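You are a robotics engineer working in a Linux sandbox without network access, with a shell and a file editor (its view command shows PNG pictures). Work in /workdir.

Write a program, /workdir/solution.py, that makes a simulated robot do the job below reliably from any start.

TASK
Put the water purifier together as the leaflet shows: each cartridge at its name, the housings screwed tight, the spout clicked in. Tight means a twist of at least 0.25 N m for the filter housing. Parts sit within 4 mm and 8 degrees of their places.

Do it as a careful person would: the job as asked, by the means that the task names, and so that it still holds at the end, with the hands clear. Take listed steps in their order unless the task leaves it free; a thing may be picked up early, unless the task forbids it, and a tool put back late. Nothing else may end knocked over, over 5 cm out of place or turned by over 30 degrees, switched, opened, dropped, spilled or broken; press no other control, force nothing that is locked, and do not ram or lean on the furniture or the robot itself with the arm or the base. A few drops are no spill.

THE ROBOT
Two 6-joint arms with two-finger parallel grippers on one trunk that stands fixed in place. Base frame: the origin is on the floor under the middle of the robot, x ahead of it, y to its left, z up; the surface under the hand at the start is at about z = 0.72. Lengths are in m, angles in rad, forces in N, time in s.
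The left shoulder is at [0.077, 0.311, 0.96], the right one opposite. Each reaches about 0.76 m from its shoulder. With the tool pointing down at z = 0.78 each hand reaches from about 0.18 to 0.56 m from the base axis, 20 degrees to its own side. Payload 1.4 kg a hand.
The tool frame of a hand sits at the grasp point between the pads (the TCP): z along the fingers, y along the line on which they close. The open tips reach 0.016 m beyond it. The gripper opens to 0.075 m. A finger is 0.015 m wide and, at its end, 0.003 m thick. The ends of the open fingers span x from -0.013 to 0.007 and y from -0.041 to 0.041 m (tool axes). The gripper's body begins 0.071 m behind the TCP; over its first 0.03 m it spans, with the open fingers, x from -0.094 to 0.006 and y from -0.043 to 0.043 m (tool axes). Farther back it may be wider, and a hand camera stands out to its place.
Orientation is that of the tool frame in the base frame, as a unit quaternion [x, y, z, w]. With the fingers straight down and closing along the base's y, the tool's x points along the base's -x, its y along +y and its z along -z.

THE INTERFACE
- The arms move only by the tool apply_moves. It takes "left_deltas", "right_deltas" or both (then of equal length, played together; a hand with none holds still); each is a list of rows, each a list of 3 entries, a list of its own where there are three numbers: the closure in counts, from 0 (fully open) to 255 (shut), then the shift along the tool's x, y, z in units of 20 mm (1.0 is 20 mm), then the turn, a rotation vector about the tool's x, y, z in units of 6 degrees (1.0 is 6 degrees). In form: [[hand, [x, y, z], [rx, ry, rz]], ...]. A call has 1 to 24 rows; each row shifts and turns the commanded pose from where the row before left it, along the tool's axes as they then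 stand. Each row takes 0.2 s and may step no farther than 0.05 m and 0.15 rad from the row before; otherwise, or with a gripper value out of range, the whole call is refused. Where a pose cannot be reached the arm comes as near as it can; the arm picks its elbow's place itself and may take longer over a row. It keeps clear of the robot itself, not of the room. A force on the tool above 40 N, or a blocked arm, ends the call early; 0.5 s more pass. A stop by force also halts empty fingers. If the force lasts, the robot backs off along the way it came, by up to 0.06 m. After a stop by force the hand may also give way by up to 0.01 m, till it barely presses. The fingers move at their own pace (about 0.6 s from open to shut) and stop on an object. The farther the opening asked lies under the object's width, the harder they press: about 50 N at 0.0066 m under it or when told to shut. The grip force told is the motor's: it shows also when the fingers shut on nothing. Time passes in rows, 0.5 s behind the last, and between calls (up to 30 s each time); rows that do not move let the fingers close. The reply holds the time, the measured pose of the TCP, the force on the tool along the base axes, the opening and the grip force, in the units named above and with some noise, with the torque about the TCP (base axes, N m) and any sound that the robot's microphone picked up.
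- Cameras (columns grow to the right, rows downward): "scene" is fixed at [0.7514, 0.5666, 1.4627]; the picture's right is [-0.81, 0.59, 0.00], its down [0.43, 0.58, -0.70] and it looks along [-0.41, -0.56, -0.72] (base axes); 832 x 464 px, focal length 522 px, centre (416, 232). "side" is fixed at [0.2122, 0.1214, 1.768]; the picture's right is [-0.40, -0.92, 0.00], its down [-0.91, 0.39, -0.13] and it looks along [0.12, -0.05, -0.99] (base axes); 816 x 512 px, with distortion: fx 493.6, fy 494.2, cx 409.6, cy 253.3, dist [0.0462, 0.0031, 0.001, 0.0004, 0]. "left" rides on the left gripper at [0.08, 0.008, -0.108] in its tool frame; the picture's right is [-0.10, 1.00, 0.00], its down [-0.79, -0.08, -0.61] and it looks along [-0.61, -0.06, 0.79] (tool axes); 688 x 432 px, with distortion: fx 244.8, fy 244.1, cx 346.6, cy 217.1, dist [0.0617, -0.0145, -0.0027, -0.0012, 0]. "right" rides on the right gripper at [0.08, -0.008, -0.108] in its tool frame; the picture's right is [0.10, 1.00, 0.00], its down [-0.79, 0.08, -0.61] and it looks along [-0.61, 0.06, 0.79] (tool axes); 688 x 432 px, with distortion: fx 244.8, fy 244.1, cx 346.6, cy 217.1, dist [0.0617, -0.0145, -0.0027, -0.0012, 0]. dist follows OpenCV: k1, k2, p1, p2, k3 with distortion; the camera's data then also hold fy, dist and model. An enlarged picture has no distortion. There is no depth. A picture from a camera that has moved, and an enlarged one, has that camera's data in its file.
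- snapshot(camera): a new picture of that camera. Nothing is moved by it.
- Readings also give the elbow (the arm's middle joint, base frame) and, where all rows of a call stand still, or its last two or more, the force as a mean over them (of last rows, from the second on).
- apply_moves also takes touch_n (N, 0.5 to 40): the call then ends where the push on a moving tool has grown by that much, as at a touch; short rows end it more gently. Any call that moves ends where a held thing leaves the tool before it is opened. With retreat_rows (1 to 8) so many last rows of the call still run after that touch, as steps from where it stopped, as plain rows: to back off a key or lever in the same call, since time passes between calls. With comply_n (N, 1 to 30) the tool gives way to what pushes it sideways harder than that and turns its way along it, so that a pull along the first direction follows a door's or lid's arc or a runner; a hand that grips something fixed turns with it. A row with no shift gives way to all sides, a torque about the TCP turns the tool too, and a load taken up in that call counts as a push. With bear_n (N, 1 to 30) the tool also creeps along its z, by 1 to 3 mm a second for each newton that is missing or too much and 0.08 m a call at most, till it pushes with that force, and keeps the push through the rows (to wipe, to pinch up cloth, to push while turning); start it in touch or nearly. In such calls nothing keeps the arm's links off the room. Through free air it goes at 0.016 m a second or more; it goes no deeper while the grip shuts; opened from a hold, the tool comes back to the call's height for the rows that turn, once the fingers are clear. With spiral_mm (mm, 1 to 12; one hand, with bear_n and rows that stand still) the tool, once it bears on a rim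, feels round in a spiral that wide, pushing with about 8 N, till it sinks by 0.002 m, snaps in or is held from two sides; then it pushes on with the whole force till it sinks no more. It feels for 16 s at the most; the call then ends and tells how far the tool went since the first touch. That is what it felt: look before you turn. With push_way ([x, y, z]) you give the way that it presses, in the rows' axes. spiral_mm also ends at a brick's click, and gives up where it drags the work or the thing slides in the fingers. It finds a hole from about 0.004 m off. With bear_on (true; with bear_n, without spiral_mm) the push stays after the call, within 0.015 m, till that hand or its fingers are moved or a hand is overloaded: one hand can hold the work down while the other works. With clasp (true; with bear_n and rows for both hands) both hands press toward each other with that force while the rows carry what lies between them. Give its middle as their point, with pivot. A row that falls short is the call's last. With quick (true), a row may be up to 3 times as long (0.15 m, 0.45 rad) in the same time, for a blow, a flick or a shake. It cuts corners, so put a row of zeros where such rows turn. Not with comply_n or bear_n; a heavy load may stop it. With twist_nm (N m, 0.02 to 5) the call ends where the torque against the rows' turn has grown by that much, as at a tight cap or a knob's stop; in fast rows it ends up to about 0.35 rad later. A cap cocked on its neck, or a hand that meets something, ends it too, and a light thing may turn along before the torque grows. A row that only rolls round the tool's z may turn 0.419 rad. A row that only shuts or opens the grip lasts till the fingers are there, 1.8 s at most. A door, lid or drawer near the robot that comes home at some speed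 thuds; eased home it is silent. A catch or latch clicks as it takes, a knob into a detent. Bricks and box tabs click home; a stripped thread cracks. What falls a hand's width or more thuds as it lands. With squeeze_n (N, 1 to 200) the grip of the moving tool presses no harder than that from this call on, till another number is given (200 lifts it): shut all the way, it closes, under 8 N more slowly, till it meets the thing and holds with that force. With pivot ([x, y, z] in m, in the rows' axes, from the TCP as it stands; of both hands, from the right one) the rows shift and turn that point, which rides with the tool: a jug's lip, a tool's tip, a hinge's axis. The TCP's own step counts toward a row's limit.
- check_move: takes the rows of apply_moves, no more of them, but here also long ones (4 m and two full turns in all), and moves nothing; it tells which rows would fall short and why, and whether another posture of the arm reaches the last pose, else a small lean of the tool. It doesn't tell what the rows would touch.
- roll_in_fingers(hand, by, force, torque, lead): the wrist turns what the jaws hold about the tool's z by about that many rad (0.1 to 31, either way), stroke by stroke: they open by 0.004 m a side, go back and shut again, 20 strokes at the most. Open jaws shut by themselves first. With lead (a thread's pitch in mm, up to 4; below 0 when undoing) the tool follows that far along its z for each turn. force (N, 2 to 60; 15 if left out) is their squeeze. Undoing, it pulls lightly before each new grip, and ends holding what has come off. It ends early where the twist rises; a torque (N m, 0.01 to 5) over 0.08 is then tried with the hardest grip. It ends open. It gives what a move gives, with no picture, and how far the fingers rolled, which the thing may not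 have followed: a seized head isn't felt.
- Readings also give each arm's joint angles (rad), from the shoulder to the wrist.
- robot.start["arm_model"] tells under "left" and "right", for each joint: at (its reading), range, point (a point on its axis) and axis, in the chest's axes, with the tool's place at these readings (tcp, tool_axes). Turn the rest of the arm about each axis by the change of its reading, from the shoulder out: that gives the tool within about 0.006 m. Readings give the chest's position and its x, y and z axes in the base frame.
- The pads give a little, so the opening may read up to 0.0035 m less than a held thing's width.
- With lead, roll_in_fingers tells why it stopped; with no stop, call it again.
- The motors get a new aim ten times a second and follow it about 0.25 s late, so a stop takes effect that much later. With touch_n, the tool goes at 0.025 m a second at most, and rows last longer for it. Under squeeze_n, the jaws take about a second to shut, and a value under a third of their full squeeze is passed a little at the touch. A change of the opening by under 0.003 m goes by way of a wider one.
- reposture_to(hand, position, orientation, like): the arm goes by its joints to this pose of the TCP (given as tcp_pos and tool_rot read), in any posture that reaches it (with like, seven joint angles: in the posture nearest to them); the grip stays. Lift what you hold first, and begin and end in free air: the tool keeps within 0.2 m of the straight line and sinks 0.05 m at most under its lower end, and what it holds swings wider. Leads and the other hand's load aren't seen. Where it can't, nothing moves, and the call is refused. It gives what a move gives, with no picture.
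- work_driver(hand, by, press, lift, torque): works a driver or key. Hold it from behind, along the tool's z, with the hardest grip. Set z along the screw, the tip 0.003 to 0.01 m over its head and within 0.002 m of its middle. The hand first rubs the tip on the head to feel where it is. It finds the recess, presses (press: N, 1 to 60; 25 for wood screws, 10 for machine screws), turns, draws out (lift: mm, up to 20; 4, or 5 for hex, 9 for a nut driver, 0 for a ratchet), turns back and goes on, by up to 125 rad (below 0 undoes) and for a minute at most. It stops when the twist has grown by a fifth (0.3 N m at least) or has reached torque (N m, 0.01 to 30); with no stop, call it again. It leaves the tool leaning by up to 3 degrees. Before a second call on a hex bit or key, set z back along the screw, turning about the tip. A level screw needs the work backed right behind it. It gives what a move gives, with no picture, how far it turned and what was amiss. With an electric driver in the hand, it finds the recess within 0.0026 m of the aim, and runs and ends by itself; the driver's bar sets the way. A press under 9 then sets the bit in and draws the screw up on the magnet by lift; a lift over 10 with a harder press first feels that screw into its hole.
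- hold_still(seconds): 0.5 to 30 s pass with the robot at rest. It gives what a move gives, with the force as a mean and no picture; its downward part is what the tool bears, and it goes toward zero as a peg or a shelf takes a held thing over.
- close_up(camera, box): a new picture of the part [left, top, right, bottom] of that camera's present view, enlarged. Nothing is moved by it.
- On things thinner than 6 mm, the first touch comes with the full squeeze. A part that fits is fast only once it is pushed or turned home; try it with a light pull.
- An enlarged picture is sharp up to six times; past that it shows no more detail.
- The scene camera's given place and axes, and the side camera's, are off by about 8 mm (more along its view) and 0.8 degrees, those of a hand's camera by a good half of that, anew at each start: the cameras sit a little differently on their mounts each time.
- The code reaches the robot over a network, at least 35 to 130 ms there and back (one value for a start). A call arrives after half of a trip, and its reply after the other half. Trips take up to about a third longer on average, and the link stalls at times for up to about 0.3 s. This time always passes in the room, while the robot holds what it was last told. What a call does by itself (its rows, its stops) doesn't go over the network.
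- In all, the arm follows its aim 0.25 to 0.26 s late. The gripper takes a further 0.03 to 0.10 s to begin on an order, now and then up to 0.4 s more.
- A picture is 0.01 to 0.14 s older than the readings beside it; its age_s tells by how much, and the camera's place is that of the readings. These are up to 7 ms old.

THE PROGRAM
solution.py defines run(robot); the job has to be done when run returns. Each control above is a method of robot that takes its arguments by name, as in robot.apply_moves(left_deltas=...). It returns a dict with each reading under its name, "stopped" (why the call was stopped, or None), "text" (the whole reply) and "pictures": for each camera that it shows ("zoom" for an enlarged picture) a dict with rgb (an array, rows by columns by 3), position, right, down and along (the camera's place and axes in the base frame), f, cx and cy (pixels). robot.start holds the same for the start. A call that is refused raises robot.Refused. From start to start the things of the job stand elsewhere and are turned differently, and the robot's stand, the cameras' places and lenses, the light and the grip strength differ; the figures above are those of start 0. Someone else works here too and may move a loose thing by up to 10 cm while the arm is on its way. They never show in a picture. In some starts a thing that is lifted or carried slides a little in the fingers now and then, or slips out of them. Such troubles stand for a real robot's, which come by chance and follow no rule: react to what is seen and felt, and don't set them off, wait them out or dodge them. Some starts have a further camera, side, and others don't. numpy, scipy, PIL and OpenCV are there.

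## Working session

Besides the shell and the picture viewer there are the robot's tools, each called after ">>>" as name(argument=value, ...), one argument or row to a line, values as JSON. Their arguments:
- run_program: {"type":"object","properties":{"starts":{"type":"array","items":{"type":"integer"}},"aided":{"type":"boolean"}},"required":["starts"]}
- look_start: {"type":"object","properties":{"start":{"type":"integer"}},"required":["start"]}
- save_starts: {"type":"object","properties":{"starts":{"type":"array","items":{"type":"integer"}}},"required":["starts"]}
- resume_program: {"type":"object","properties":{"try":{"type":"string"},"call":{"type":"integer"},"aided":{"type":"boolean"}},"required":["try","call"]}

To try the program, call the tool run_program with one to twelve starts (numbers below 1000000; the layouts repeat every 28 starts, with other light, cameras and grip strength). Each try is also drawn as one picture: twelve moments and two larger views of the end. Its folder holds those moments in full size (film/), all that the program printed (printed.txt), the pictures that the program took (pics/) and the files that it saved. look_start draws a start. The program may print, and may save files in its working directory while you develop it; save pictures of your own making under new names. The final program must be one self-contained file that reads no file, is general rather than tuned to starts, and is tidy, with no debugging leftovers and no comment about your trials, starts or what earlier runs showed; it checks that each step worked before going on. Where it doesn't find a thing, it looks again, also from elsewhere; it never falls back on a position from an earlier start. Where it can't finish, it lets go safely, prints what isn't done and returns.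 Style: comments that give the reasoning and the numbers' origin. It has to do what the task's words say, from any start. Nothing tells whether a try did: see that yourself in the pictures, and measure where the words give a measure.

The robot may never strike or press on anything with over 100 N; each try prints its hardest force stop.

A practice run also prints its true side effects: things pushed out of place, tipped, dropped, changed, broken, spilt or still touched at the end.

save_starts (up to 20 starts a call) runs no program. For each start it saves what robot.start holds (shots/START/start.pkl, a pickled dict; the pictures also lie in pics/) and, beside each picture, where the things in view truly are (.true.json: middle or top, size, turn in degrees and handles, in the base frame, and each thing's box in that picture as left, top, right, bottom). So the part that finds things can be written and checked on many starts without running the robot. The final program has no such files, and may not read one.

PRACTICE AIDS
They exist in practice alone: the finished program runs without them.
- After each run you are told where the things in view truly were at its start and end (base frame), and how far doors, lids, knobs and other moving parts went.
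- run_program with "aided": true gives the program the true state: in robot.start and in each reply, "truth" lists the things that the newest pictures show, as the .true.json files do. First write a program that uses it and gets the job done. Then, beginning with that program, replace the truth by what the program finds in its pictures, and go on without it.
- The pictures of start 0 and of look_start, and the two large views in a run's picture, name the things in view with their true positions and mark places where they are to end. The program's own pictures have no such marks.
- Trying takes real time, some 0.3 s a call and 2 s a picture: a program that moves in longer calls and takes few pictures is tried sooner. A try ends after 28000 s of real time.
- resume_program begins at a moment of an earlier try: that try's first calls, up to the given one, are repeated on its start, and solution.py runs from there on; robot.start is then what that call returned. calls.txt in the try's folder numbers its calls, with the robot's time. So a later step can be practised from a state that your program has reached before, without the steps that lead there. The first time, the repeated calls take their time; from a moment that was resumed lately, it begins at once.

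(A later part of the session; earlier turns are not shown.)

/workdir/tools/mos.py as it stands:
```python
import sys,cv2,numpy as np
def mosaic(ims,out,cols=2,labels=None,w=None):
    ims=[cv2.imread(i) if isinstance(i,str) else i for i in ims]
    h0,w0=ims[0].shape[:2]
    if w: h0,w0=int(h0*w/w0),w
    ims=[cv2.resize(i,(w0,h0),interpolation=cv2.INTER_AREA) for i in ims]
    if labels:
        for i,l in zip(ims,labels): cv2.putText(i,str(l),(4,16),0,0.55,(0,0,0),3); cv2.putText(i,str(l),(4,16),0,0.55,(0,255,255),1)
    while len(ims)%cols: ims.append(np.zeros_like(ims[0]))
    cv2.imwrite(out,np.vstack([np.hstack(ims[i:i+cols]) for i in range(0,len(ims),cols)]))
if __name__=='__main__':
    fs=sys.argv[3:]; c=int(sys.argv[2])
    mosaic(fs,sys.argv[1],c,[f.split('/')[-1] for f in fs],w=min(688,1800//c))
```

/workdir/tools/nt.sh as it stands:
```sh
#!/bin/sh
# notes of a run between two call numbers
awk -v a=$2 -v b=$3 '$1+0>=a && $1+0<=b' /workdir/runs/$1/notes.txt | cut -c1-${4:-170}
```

```bash
cd /workdir; tools/nt.sh 026_start6 550 580 130 | grep -v "surprise" | head -40; echo; tools/nt.sh 026_start6 829 871 150 | grep -v "surprise"| head -50
```

```text
550 observe base (0.88 71)
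550 observe housing (0.8 293)
550 examine housing ((0.8003 1 0 -99)) 1 [0.464 0.082 0.821] [ 0. -0.  1.]
550 SITS housing [ 0.025  0.16  -0.968] [0.179 0.293]
550 wall 2312 robot 2123
550 ===== fit the housing at neck 1 1136
550 PLAN housing 1.924 right 50 True [0.465 0.166 0.76 ] 1 0
550 travel left 1 1 1 [0.3 0.4 1. ]
551 travel right 1 3 2 [ 0.41  -0.255  0.874]
553 observe housing (0.71 229)
560 settle [-1.2  0.1 -1.5] -> [ 0.2  0.2 -1. ] [-0.086  0.086  0.148] 4
561 gripped housing 0.0501 27.8
562 travel right 2 3 1 [0.464 0.164 0.983]
564 held housing (0.89 166 [  2.7  16.8 -14.4  -1.1  -1.    0.9])
564 observe base None
564 travel right 1 2 1 [ 0.3 -0.4  1. ]
566 travel left 1 1 1 [0.4 0.2 1. ]
568 observe base (0.92 86)
568 PLAN housing 1.539 right 50 True [0.465 0.166 0.76 ] 1 0
568 travel left 1 1 1 [0.3 0.4 1. ]
569 travel right 1 2 1 [0.464 0.164 0.983]
572 held housing (0.88 164 [ 0.356 -0.409 -0.187 -0.396 -0.234 -0.068])
572 observe base None
572 travel right 1 2 1 [ 0.3 -0.4  1. ]
574 travel left 1 1 1 [0.4 0.2 1. ]
576 observe base (0.91 86)
576 PLAN housing 1.539 right 50 True [0.465 0.166 0.76 ] 1 0
576 travel left 1 1 1 [0.3 0.4 1. ]
577 travel right 1 2 1 [0.464 0.164 0.983]
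580 held housing (0.88 166 [-0.2  0.7  1.7  0.2  0.5  0.1])
580 observe base None
580 travel right 1 2 1 [ 0.3 -0.4  1. ]

829 observe base (1 70)
829 observe housing (0.77 278)
829 observe housing (0.81 290)
829 examine housing ((0.7873 2 0 -99)) 2 [0.465 0.165 0.821] [0. 0. 1.]
829 SITS housing [ 0.2 -0.  -1.1] [0.084 0.536]
829 wall 3838 robot 3534
829 ===== click the spout in 1884
829 PLAN spout 0.3664 right 20 True [ 0.487 -0.055  0.752] 1 0
829 travel left 1 1 1 [0.3 0.4 1. ]
830 travel right 1 2 1 [ 0.366 -0.334  0.952]
832 observe spout (0.62 142)
832 examine spout ((0.6197 1 1 77)) 1 [ 0.397 -0.334  0.853] [-0.021 -0.011  1.   ]
832 observe spout (0.84 235)
832 examine spout ((0.8389 1 1 -88)) 1 [ 0.397 -0.333  0.853] [-0.024  0.     1.   ]
832 observe spout (0.82 229)
843 settle [ 0.6  0.7 -5.5] -> [-0.2 -0.7 -4.8] [0.126 0.705 0.181] 8
844 gripped spout 0.0078 45.9
845 travel right 1 1 1 [ 0.484 -0.055  0.942]
847 held spout (0.82 81 [ -6.5 -14.    6.8  -1.2   0.1   2. ])
847 observe base (0.94 47)
856 settle [-3.1 -5.1 -6.6] -> [0.9 1.9 1. ] [ 0.265 -0.141 -0.018] 8
857 held spout (0.8 111 [   3.9 -124.8    5.3   -7.7    0.3   13.5])
857 observe base (0.78 78)
857 ALIGN spout [12.6  2.3 -6.6] [-7.2 -0.2] 2
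857 TROUBLE a place is out of reach
857 PLAN spout 0.245 right 20 True [ 0.487 -0.055  0.752] 1 0
857 travel right 1 1 1 [ 0.484 -0.055  0.942]
859 held spout (0.79 75 [-1.1 23.1  0.3  2.  -0.  -2. ])
859 observe base (0.93 54)
859 TROUBLE a place is out of reach
859 PLAN spout 0.2452 right 20 True [ 0.487 -0.055  0.752] 1 0
859 travel right 1 1 1 [ 0.484 -0.055  0.942]
861 held spout (0.76 72 [-2.8  7.1  0.7  0.2  0.1 -1. ])
861 observe base (0.96 46)
861 TROUBLE a place is out of reach
861 PLAN spout 0.2452 right 20 True [ 0.487 -0.055  0.752] 1 0
861 travel right 1 1 1 [ 0.484 -0.055  0.942]
863 held spout (0.77 72 [ -49.5 -242.4  -61.9  -46.     6.     3.3])
863 observe base (0.98 56)
863 TROUBLE a place is out of reach
863 PLAN spout 0.2454 right 20 True [ 0.487 -0.055  0.753] 1 0
863 travel right 1 1 1 [ 0.484 -0.055  0.942]
865 held spout (0.76 63 [-5.1 48.2 -0.9 -2.8 -0.2 -3.4])
865 observe base (0.85 50)
865 TROUBLE a place is out of reach
865 wall 3953 robot 3631
865 travel right 1 2 2 [ 0.379 -0.33   0.922]
867 PUSH spout 0.001 [-1.1  1.6 -8.6] [ 0.2 -0.8  1.5]
869 travel right 1 1 1 [ 0.3 -0.4  1. ]
870 wall 3973 robot 3651
```

```bash
cd /workdir; python3 tools/mos.py view/a.png 2 runs/026_start6/fit_0564.jpg runs/026_start6/fit_0847.jpg runs/026_start6/fit_0857.jpg runs/026_start6/fit_0863.jpg; tools/nt.sh 026_start5 1412 1800 150 | grep -E "PLAN|held|observe base|ALIGN|PUSH|gripped|settle" | awk '{k=$2$3$4; if(k!=p1&&k!=p2&&k!=p3&&k!=p4||1)print}' | sed -n '1,14p;75,110p'
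```

```text
1412 observe base (1 77)
1412 PLAN spout 2.378 right 25 True [0.287 0.094 0.753] 1 0
1426 settle [13.  -4.6  3.2] -> [11.2 -3.8  2.6] [-0.2 -1.5 -0.3] 8
1427 gripped spout 0.006 56.8
1431 held spout (0.91 84 [  0.8 -26.2   1.   -0.6   0.2   2.5])
1431 observe base None
1435 observe base (0.96 82)
1435 PLAN spout 2.26 right 25 True [0.287 0.094 0.753] 1 0
1439 held spout (0.93 76 [ -4.3 -12.2   2.3  -0.7   0.5   1.9])
1439 observe base None
1443 observe base (0.98 84)
1443 PLAN spout 2.26 right 25 True [0.287 0.094 0.753] 1 0
1447 held spout (0.93 76 [ 1.6 -6.6 -0.6  0.  -0.1  1.3])
1447 observe base None
1571 observe base (0.99 85)
1571 PLAN spout 2.258 right 25 True [0.287 0.094 0.753] 1 0
1575 held spout (0.84 68 [-1.2  0.8  2.2 -0.1  0.4  1.5])
1575 observe base None
1579 observe base (0.99 85)
1579 PLAN spout 2.258 right 25 True [0.287 0.094 0.753] 1 0
1583 held spout (0.83 67 [-1.  11.5  1.3  0.5  0.1  0.2])
1583 observe base None
1587 observe base (0.98 84)
1587 PLAN spout 2.258 right 25 True [0.287 0.094 0.753] 1 0
1591 held spout (0.82 66 [ 0.1  0.4  0.  -0.3  0.1  1.4])
1591 observe base None
1595 observe base (0.99 85)
1595 PLAN spout 2.258 right 25 True [0.287 0.094 0.753] 1 0
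1599 held spout (0.85 69 [ 0.165 -0.457 -0.136  0.796 -0.047  0.638])
1599 observe base None
1603 observe base (0.98 84)
1603 PLAN spout 2.257 right 25 True [0.287 0.094 0.753] 1 0
1607 held spout (0.88 71 [-0.8 -0.5  2.2 -0.3 -0.3  0.1])
1607 observe base None
1611 observe base (0.96 87)
1611 PLAN spout 2.257 right 25 True [0.287 0.094 0.753] 1 0
1615 held spout (0.89 70 [ 0.3 -1.9 -1.   0.4  0.4  0.6])
1615 observe base None
1619 observe base (0.99 85)
1619 PLAN spout 2.257 right 25 True [0.287 0.094 0.753] 1 0
1623 held spout (0.89 73 [ 1.9 -1.4 -2.5  0.6 -0.2 -0. ])
1623 observe base None
1627 observe base (1 86)
1627 PLAN spout 2.257 right 25 True [0.287 0.094 0.753] 1 0
1631 held spout (0.91 74 [-0.3 -5.2  0.5 -0.5  0.1  1.8])
1631 observe base None
1635 observe base (0.98 88)
1635 PLAN spout 2.257 right 25 True [0.287 0.094 0.753] 1 0
1639 held spout (0.88 72 [ 0.3  2.7 -1.   0.6 -0.3 -0.1])
1639 observe base None
```

View /workdir/view/a.png

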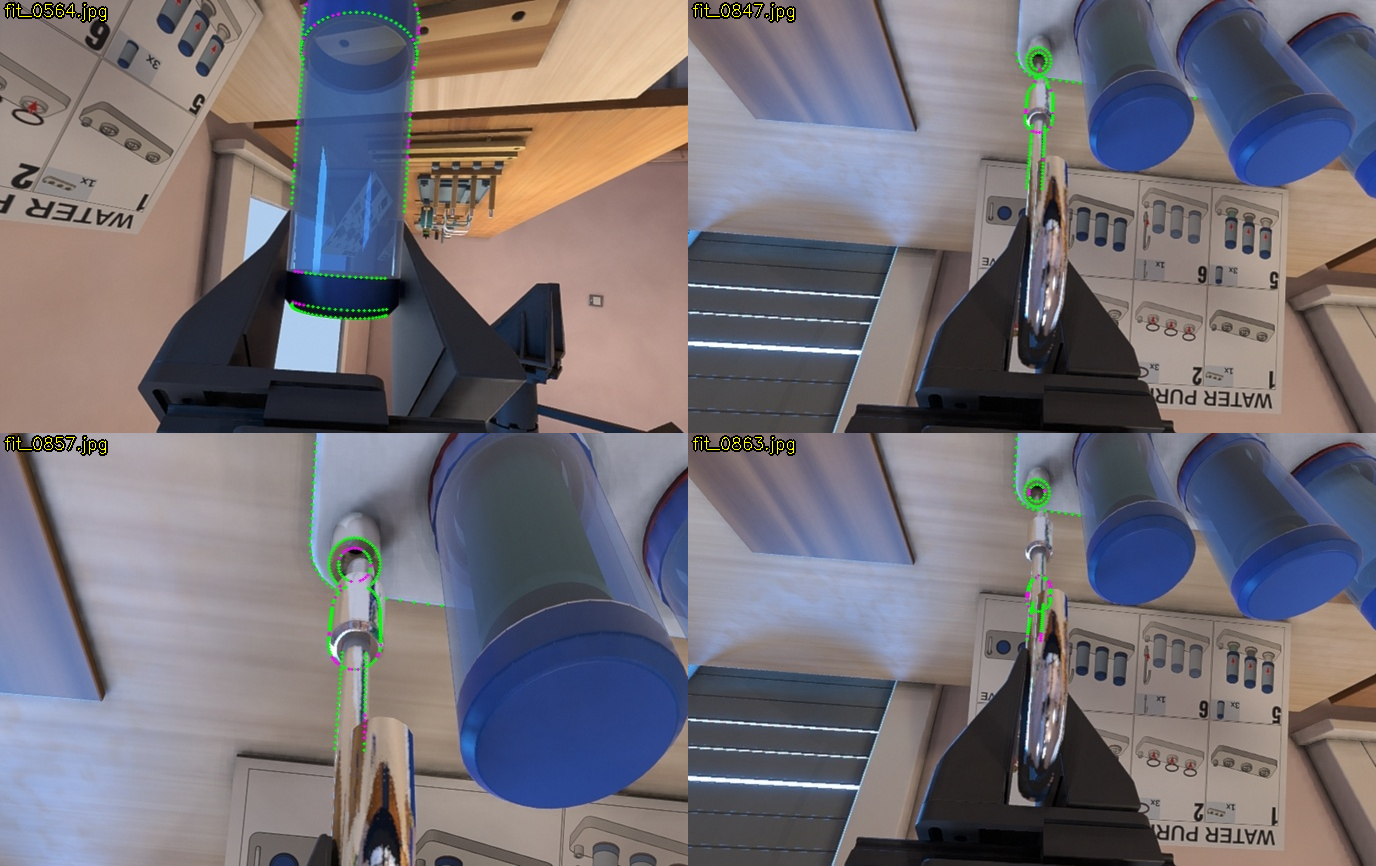

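```bash
cd /workdir; wc -l src/*.py tools/*.py exp/full.py; cat tools/mk.sh; cat exp/full.py; cat tools/harness.py
```

```text
   121 src/00_head.py
   257 src/10_arm.py
   365 src/20_shapes.py
   194 src/30_view.py
   175 src/40_map.py
   168 src/50_find.py
    97 src/60_room.py
    82 src/70_parts.py
   162 src/80_eyes.py
   102 src/82_hands.py
   196 src/84_survey.py
   141 src/86_plan.py
   141 src/87_carry.py
   162 src/88_fit.py
   149 src/89_turn.py
    86 src/90_job.py
    67 tools/basefit.py
    25 tools/cols.py
    17 tools/data.py
    23 tools/dev.py
    35 tools/efit.py
    54 tools/fing.py
     9 tools/g1.py
    29 tools/g2.py
    18 tools/g3.py
    51 tools/g4.py
    36 tools/geo.py
    59 tools/harness.py
    26 tools/kin0.py
    25 tools/lay.py
    26 tools/maps.py
     9 tools/mkcal.py
    45 tools/mock.py
    13 tools/mos.py
    36 tools/off.py
    41 tools/replay.py
    16 tools/stiff.py
    35 tools/sv.py
    28 tools/t_base.py
     8 tools/truth.py
    10 tools/turns.py
    10 exp/full.py
  3349 total
#!/bin/sh
cd /workdir; cat src/*.py tools/harness.py exp/$1.py > solution.py; python3 -m py_compile solution.py
def run(robot):
    import traceback
    robot=Rec(robot); J=Job(Link(robot)); P=Job.persist
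    def persist(s,step,*a):
        try: return P(s,step,*a)
        finally: robot.save()
    Job.persist=persist
    try: J.work()
    except Exception: note('CRASH',traceback.format_exc()); print(traceback.format_exc())
    finally: robot.save(); print('time',J.link.readings['time_s'],'calls',len(robot.log),_NOTES[-1])
# ---- development harness (not part of the final program)
import pickle as _pk, time as _tm, io as _io, os as _os
np.set_printoptions(precision=2,suppress=True,linewidth=200)
def _strip(r):
    r=dict(r)
    if r.get('pictures'): r['pictures']={k:{a:b for a,b in c.items() if a!='rgb'} for k,c in r['pictures'].items()}
    return r
_REC=[None]; _NOTES=[]; _FITS=[]
class Rec:
    def __init__(s,robot,skip=0):
        s._r=robot; s.start=robot.start; s.Refused=robot.Refused; s.log=[None]*skip+[dict(n=skip,name='start',res=_strip(robot.start))]; s.t0=_tm.time(); _REC[0]=s
    def __getattr__(s,name):
        if name.startswith('_'): raise AttributeError(name)
        def f(**k):
            t=_tm.time()
            try: r=getattr(s._r,name)(**k)
            except s.Refused as e:
                s.log.append(dict(n=len(s.log),name=name,args=k,refused=str(e))); raise
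            s.log.append(dict(n=len(s.log),name=name,args=k,res=_strip(r),wall=_tm.time()-t,t=t-s.t0))
            if r.get('stopped'): note('STOPPED',name,r['stopped'])
            if 'heard' in r.get('text','') or 'sound' in r.get('text',''): note('SOUND',[l for l in r['text'].split('\n') if 'heard' in l or 'sound' in l])
            return r
        return f
    def save(s):
        _pk.dump(s.log,open('log.pkl','wb')); _pk.dump(_FITS,open('fits.pkl','wb')); note('wall',round(_tm.time()-s.t0),'robot',round(sum(l.get('wall',0) for l in s.log if l)))
        open('notes.txt','w').write('\n'.join(_NOTES)+'\n')
def _fmt(a):
    if isinstance(a,(tuple,list)): return '('+' '.join(map(_fmt,a))+')'
    if isinstance(a,(float,np.floating)): return '%.4g'%a
    if isinstance(a,np.ndarray): return np.array2string(a,precision=3 if abs(a).max(initial=0)<1 else 1,suppress_small=True).replace('\n','')
    return str(a)
def note(*a,view=None,shape=None,at=None,screens=()):
    n=len(_REC[0].log)-1 if _REC[0] else 0
    _NOTES.append('%d '%n+' '.join(map(_fmt,a)))
    if not _REC[0]: print(_NOTES[-1])
    if view is not None and _REC[0]:
        if not hasattr(view,'dbg'): view.dbg=view.rgb[...,::-1].copy(); view.dbgn=n
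        own,px,ac,st=view.outline(shape,at,screens); _FITS.append((n,_NOTES[-1],at))
        if len(px):
            off,ok=view.find_edges(px,ac,st,2); ok&=abs(off)<1.2
            for p,k in zip(px,ok): cv2.circle(view.dbg,tuple((p*8).round().astype(int).tolist()),8,(0,255,0) if k else (255,0,255),-1,cv2.LINE_AA,3)
        cv2.imwrite('fit_%04d.jpg'%view.dbgn,view.dbg)
def _named(): return {k:v for k,v in globals().items() if isinstance(v,type) and v.__module__==Rec.__module__ or isinstance(v,(Lathe,Base,Grip))}|{'C'+k:v for k,v in CARTRIDGES.items()}
def checkpoint(job,name):
    names={id(v):k for k,v in _named().items()}; link=job.link
    class P(_pk.Pickler):
        def persistent_id(s,o):
            if o is link: return 'LINK'
            if isinstance(o,np.ndarray) and o.size>50000: return 'NONE'
            return names.get(id(o))
    n=len(_REC[0].log)-1
    with open('ck_%s.pkl'%name,'wb') as f: P(f).dump((job,n))
    note('CHECKPOINT',name,n)
def restore(path,robot):
    link=Link(robot); named=_named()|{'LINK':link,'NONE':None}
    class U(_pk.Unpickler):
        def persistent_load(s,k): return named[k]
    job,n=U(open(path,'rb')).load(); link.robot=Rec(robot,n) if hasattr(robot,'apply_moves') else robot
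    return job
```

```bash
cd /workdir; cat src/00_head.py src/10_arm.py
```

```text
"""Put the water purifier together: seal rings, cartridges, end plugs, housings, spout."""
import collections
import copy
import functools
import heapq
import itertools
import math

import cv2
import numpy as np

X, Y, Z = np.eye(3)
TABLE = 0.72


class Trouble(Exception):
    """A step did not work out; the text says which."""


# ---------------------------------------------------------------- geometry
# A pose is a 4 x 4 matrix; most helpers also take stacks of them. Lengths are in m, angles in rad.

def turn(vector):
    return cv2.Rodrigues(np.asarray(vector, float))[0]


def turn_vector(rot):
    sine = np.array([rot[2, 1] - rot[1, 2], rot[0, 2] - rot[2, 0], rot[1, 0] - rot[0, 1]]) / 2
    size, cosine = length(sine), (rot[0, 0] + rot[1, 1] + rot[2, 2] - 1) / 2
    if size < 1e-6:
        return sine if cosine > 0 else cv2.Rodrigues(np.array(rot[:3, :3]))[0].ravel()
    return sine * math.atan2(size, cosine) / size


def about(axis, angle):
    first, second = (axis + 1) % 3, (axis + 2) % 3
    rot = np.zeros(np.shape(angle) + (3, 3))
    rot[..., axis, axis] = 1
    rot[..., first, first] = rot[..., second, second] = np.cos(angle)
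    rot[..., second, first] = np.sin(angle)
    rot[..., first, second] = -rot[..., second, first]
    return rot


about_x, about_y, about_z = (functools.partial(about, axis) for axis in range(3))


def pose(rot=np.eye(3), at=(0, 0, 0)):
    out = np.zeros(np.broadcast_shapes(rot.shape[:-2], np.shape(at)[:-1]) + (4, 4))
    out[..., :3, :3], out[..., :3, 3], out[..., 3, 3] = rot, at, 1
    return out


def upright(x, y, z, yaw=0.0):
    return pose(about_z(yaw), [x, y, z])


def inverse(frame):
    rot = frame[..., :3, :3].swapaxes(-1, -2)
    return pose(rot, -(rot @ frame[..., :3, 3:])[..., 0])


def carry(frame, points):
    points, shift = np.asarray(points, float), frame[..., :3, 3]
    if frame.ndim > 2 and points.ndim > 1:
        shift = shift[..., None, :]
    return points @ frame[..., :3, :3].swapaxes(-1, -2) + shift


def shifted(frame, by):
    return pose(frame[..., :3, :3], frame[..., :3, 3] + by)


def about_axis(point, frame, angles):
    """The frame turned about the upright line through a point."""
    return pose(at=point) @ pose(about_z(angles)) @ shifted(frame, -point)


def nudged(frame, step):
    """The frame turned about its own origin by step[:3] and shifted by step[3:]."""
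    return pose(turn(step[:3]) @ frame[:3, :3], frame[:3, 3] + step[3:])


def difference(a, b):
    """The step that takes b to a."""
    return np.concatenate([turn_vector(a[:3, :3] @ b[:3, :3].T), a[:3, 3] - b[:3, 3]])


def length(vector):
    return math.sqrt(vector @ vector)


def unit(vectors):
    vectors = np.asarray(vectors, float)
    return vectors / (np.linalg.norm(vectors, axis=-1, keepdims=True) + 1e-12)


def cross(a, b):
    """Cross product along the last axis; much faster than numpy's on small arrays."""
    return a[..., [1, 2, 0]] * b[..., [2, 0, 1]] - a[..., [2, 0, 1]] * b[..., [1, 2, 0]]


def heading(vector):
    return math.atan2(vector[1], vector[0])


def wrapped(angle):
    return (angle + math.pi) % (2 * math.pi) - math.pi


def swing(start, end):
    """The smallest rotation that takes one unit vector to another."""
    axis = cross(start, end)
    return turn(unit(axis) * math.atan2(length(axis), start @ end))


def hand_axes(yaw, tilt=0.0):
    """Fingers down, then tilted towards the heading yaw; the camera is on the side behind them."""
    return about_z(yaw) @ about_y(np.negative(tilt)) @ np.diag([-1.0, 1.0, -1.0])


# ---------------------------------------------------------------- the arms
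# Link lengths and joint ranges are those of robot.start["arm_model"]. The joints are: swing,
# shoulder, elbow, wrist pitch, wrist yaw, roll (the third of the seven readings is a dummy).

SIDE = {"left": 1, "right": -1}
LOW = np.array([-2.583, -1.536, 0.035, -1.536, 0.035, -2.059])
HIGH = np.array([3.019, 2.059, 3.054, 1.536, 3.107, 2.059])
UPPER_ARM, FOREARM, WRIST_LINK = 0.264, np.array([0.245, 0, 0.06]), 0.074
WRIST_TO_TCP = np.array([0.044, 0, 0.1663])
TOOL_AT_REST = about_y(math.pi / 2)
# A joint acts as a spring (N m/rad, from its lag under a known load) with dry friction: it comes
# to rest about this far (rad) behind its aim.
STIFFNESS = np.array([80.0, 80, 80, 10, 10, 10])
FRICTION_LAG = np.array([0.006, 0.027, 0.019, 0.019, 0.015, 0.014])
FULL_OPENING = 0.075


def shoulder(side):
    return np.array([0.06, 0.3 * side, 0.96])


def forward(side, q):
    """Tool pose, and a point on and the direction of each joint's axis."""
    q = np.moveaxis(q, -1, 0)
    swung, pitch = about_z(-side * q[0]), q[1] + q[2] - math.pi / 2
    top = shoulder(side) + 0.02 * swung[..., 0]
    elbow = top + (swung @ about_y(q[1]))[..., 2] * UPPER_ARM
    cuff = elbow + swung @ about_y(pitch) @ FOREARM
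    bent = swung @ about_y(pitch + q[3])
    wrist = cuff + WRIST_LINK * bent[..., 0]
    turned = bent @ about_z(side * (q[4] - math.pi / 2))
    rot = turned @ about_x(-side * q[5]) @ TOOL_AT_REST
    across = swung[..., 1]
    return (pose(rot, wrist + rot @ WRIST_TO_TCP),
            np.stack([top - 0.02 * swung[..., 0], top, elbow, cuff, wrist, wrist], -2),
            np.stack([-side * swung[..., 2], across, across, across, side * bent[..., 2], -side * turned[..., 0]], -2))


def backward(side, tool):
    """Joint angles for a tool pose with the elbow up; a pose too far away gives a straight elbow."""
    x, y, z = np.moveaxis(carry(tool, -WRIST_TO_TCP) - shoulder(side), -1, 0)
    swung = np.arctan2(y, x)
    local = about_z(-swung) @ tool[..., :3, :3] @ TOOL_AT_REST.T
    yaw = np.arcsin(np.clip(local[..., 1, 0], -1, 1))
    pitch, roll = np.arctan2(-local[..., 2, 0], local[..., 0, 0]), np.arctan2(-local[..., 1, 2], local[..., 1, 1])
    out, up = np.hypot(x, y) - 0.02 - WRIST_LINK * np.cos(pitch), z + WRIST_LINK * np.sin(pitch)
    fore = length(FOREARM)
    bend = np.arccos(np.clip((out * out + up * up - UPPER_ARM ** 2 - fore ** 2) / (2 * UPPER_ARM * fore), -1, 1))
    lift = np.arctan2(out, up) - np.arctan2(fore * np.sin(bend), UPPER_ARM + fore * np.cos(bend))
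    elbow = bend + math.atan2(FOREARM[2], FOREARM[0])
    return np.stack([-side * swung, lift, elbow, pitch - lift - elbow + math.pi / 2,
                     math.pi / 2 + side * yaw, -side * roll], -1)


def jacobian(side, q, point=None):
    """Turn (rows 0 to 2) and shift (rows 3 to 5) of a point on the tool for each joint."""
    tool, origins, axes = forward(side, q)
    point = tool[:3, 3] if point is None else point
    return np.vstack([axes.T, cross(axes, point - origins).T])


def leeway(q):
    """Distance (rad) to the nearest joint limit; a nearly straight elbow counts as one."""
    return np.minimum(np.minimum(q - LOW, HIGH - q).min(-1), q[..., 2] - 0.45)


class Arm:
    """Moves one arm by joint angles, leading each joint by its friction lag."""

    def __init__(self, link, name):
        self.link, self.name, self.side = link, name, SIDE[name]
        self.closure = 0
        self.aim = self.q
        self.lag_up, self.lag_down = FRICTION_LAG.copy(), -FRICTION_LAG
        self.pulse_boost = np.zeros((2, 6))

    def reading(self, what):
        return self.link.readings[self.name + "_" + what]

    @property
    def opening(self):
        return self.reading("opening")

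    @property
    def q(self):
        """The joint readings have three decimals, the TCP four: refine the one by the other."""
        q = np.delete(self.reading("joint angles"), 2)
        shift = jacobian(self.side, q)[3:]
        error = self.reading("tcp_pos") - forward(self.side, q)[0][:3, 3]
        return q + shift.T @ np.linalg.solve(shift @ shift.T + 0.03 * np.eye(3), error)

    def slack(self):
        """Offset of the aim at which friction holds a joint equally well both ways."""
        return (self.lag_up + self.lag_down) / 2

    def rows(self, aims):
        rows, here = [], forward(self.side, self.aim)[0]
        for aim in aims:
            there = forward(self.side, aim)[0]
            step = inverse(here) @ there
            rows.append([self.closure, (step[:3, 3] / 0.02).tolist(), (turn_vector(step) / math.radians(6)).tolist()])
            here = there
        return rows

    def stride(self, a, b):
        step = difference(forward(self.side, a)[0], forward(self.side, b)[0])
        return length(step[3:]), length(step[:3])

    def lead(self, path, pace, force=None):
        """Aims, one a row, that take the joints along the path and make the tool exert the force."""
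        here = self.q
        dense = []
        for a, b in zip([here] + list(path), path):
            far, turned = self.stride(a, b)
            count = max(1, math.ceil(max(far / pace, turned / min(0.12, 5 * pace), np.abs(b - a).max() / 0.2)))
            dense += [a + (b - a) * (k + 1) / count for k in range(count)]
        if pace > 0.01:
            # Ease out, so that inertia does not carry the joints past their usual lag.
            before = dense[-2] if len(dense) > 1 else here
            dense[-1:] = [before + (dense[-1] - before) * share for share in (0.55, 0.85, 1)]
        half = (self.lag_up - self.lag_down) / 2
        way = np.clip((self.aim - here - self.slack()) / half, -0.5, 0.5)
        aims, last = [], self.aim
        for k, q in enumerate(dense):
            ahead = dense[min(k + 3, len(dense) - 1)] - (dense[k - 1] if k else here)
            way = np.where(np.abs(ahead) > 0.0015, np.sign(ahead), way)
            aim = q + self.slack() + way * half
            if force is not None:
                aim = aim + jacobian(self.side, q)[3:].T @ force / STIFFNESS
            aims += self.ramp(last, aim)
            last = aims[-1]
        return aims

    def ramp(self, start, aim):
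        """Aims from start to aim that keep within the 0.05 m and 0.15 rad of a row."""
        aim = np.clip(aim, LOW + 0.005, HIGH - 0.005)
        for count in itertools.count(1):
            aims = [start + (aim - start) * (k + 1) / count for k in range(count)]
            if all(far < 0.049 and turned < 0.147 for far, turned in map(self.stride, [start] + aims, aims)):
                return aims

    def follow(self, path, pace=0.036, force=None, rest=2, **options):
        """Go through a list of joint vectors, at most pace (m) a row."""
        start = self.q
        aims = self.lead(path, pace, force)
        self.link.play({self: aims + aims[-1:] * rest}, **options)
        if force is None and rest:
            self.learn_lag(path[-1] - (path[-2] if len(path) > 1 else start))

    def learn_lag(self, last_step):
        """Friction differs between arms, so follow the lag of joints that have just slid."""
        lag = self.aim - self.q
        for known, way in ((self.lag_up, 1), (self.lag_down, -1)):
            slid = (way * last_step > 0.02) & (np.abs(lag - known) < 0.012)
            known[slid] += 0.3 * (lag - known)[slid]

    def settle(self, goal, point, way, tolerance, tries=8):
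        """Bring a point in the tool frame onto the line along way on which the joints goal have it.

        Under a steady aim a joint breaks loose with a jump of 5 to 10 mrad, some mm at the tool. A
        pulse of one row moves it by as little as 1 mrad and leaves no tension behind. The wrist
        answers pulses most evenly, so it does the last millimetres alone.
        """
        sideways, goal = np.eye(3) - np.outer(way, way), goal.copy()
        for _ in range(tries):
            q = self.q
            effect = jacobian(self.side, q, carry(forward(self.side, q)[0], point))
            turned, error = np.split(effect @ (goal - q), 2)
            off = length(sideways @ error)
            if abs(error @ way) > 0.002 or length(turned) > 0.035 or off > 0.005:
                step = np.where(np.abs(goal - q) > 0.003, goal - q, 0)
            elif off > tolerance:
                wrist, step = sideways @ effect[3:, 3:5], np.zeros(6)
                step[3:5] = np.linalg.solve(wrist.T @ wrist + 0.001 * np.eye(2), wrist.T @ error)
                step[np.abs(step) < min(0.001, np.abs(step).max() / 2)] = 0
            else:
                return
            if np.abs(step).max() > 0.02:
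                self.follow([q + step])
            else:
                self.pulse(np.clip(step, -0.01, 0.01))
                if not step[0]:
                    # The swing joint's motor drifts within its backlash while the arm stays.
                    goal[0] += self.q[0] - q[0]

    def pulse(self, step):
        q, way = self.q, np.sign(step)
        half, which = (self.lag_up - self.lag_down) / 2, ((way > 0).astype(int), np.arange(6))
        size = half * (1.55 + self.pulse_boost[which]) + 2.2 * np.abs(step)
        rest = q + self.slack()
        self.link.play({self: [rest + way * size, rest + 0.5 * step]}, quick=True)
        short = (np.abs(step) - way * (self.q - q)) * np.abs(way)
        self.pulse_boost[which] = np.clip(self.pulse_boost[which] + np.clip(short / half, -0.25, 0.25), -0.4, 1.0)

    def relax(self):
        """Take the tension out of the joints without moving them."""
        self.link.play({self: self.ramp(self.aim, self.q + self.slack())})

    def ask_opening(self, opening):
        """The fingers go to this opening during the next move."""
        self.closure = int(round(255 * (1 - min(opening, FULL_OPENING) / FULL_OPENING)))

    def set_opening(self, opening, squeeze=200):
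        self.ask_opening(opening)
        self.link.play({self: [self.aim] * 2}, squeeze_n=squeeze)

    def resync(self):
        """After a call that ended early the aim is unknown; reposture_to sets it absolutely."""
        q = self.q
        tool = forward(self.side, q)[0]
        vector = turn_vector(tool)
        angle = length(vector)
        self.link.call("reposture_to", hand=self.name, position=tool[:3, 3].tolist(),
                       orientation=[*(unit(vector) * math.sin(angle / 2)), math.cos(angle / 2)],
                       like=np.insert(q, 2, 0).tolist())
        self.aim = q


class Stopped(Trouble):
    """A move ended before its last row."""


class Link:
    """The connection to the robot and its newest readings."""

    def __init__(self, robot):
        self.robot, self.readings, self.heard = robot, robot.start, ""

    def call(self, name, **arguments):
        try:
            reply = getattr(self.robot, name)(**arguments)
        except self.robot.Refused as refusal:
            raise Trouble(f"the robot refused {name}: {refusal}") from refusal
        if "time_s" in reply:
            self.readings = reply
        self.heard += str(reply.get("heard") or "")
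        return reply

    def play(self, aims, **options):
        """Play a list of aims for one arm or for both."""
        count = max(map(len, aims.values()))
        aims = {arm: own + own[-1:] * (count - len(own)) for arm, own in aims.items()}
        for first in range(0, count, 24):
            part = {arm: own[first:first + 24] for arm, own in aims.items()}
            reply = self.call("apply_moves", **{arm.name + "_deltas": arm.rows(own) for arm, own in part.items()},
                              **options)
            for arm, own in part.items():
                arm.aim = own[-1]
            if reply["stopped"] or "out of reach" in reply["text"]:
                for arm in part:
                    if "commanded pose is now the measured one" in reply["text"]:
                        arm.aim = arm.q
                    else:
                        arm.resync()
                raise Stopped(reply["stopped"] or "a pose was out of reach")
```

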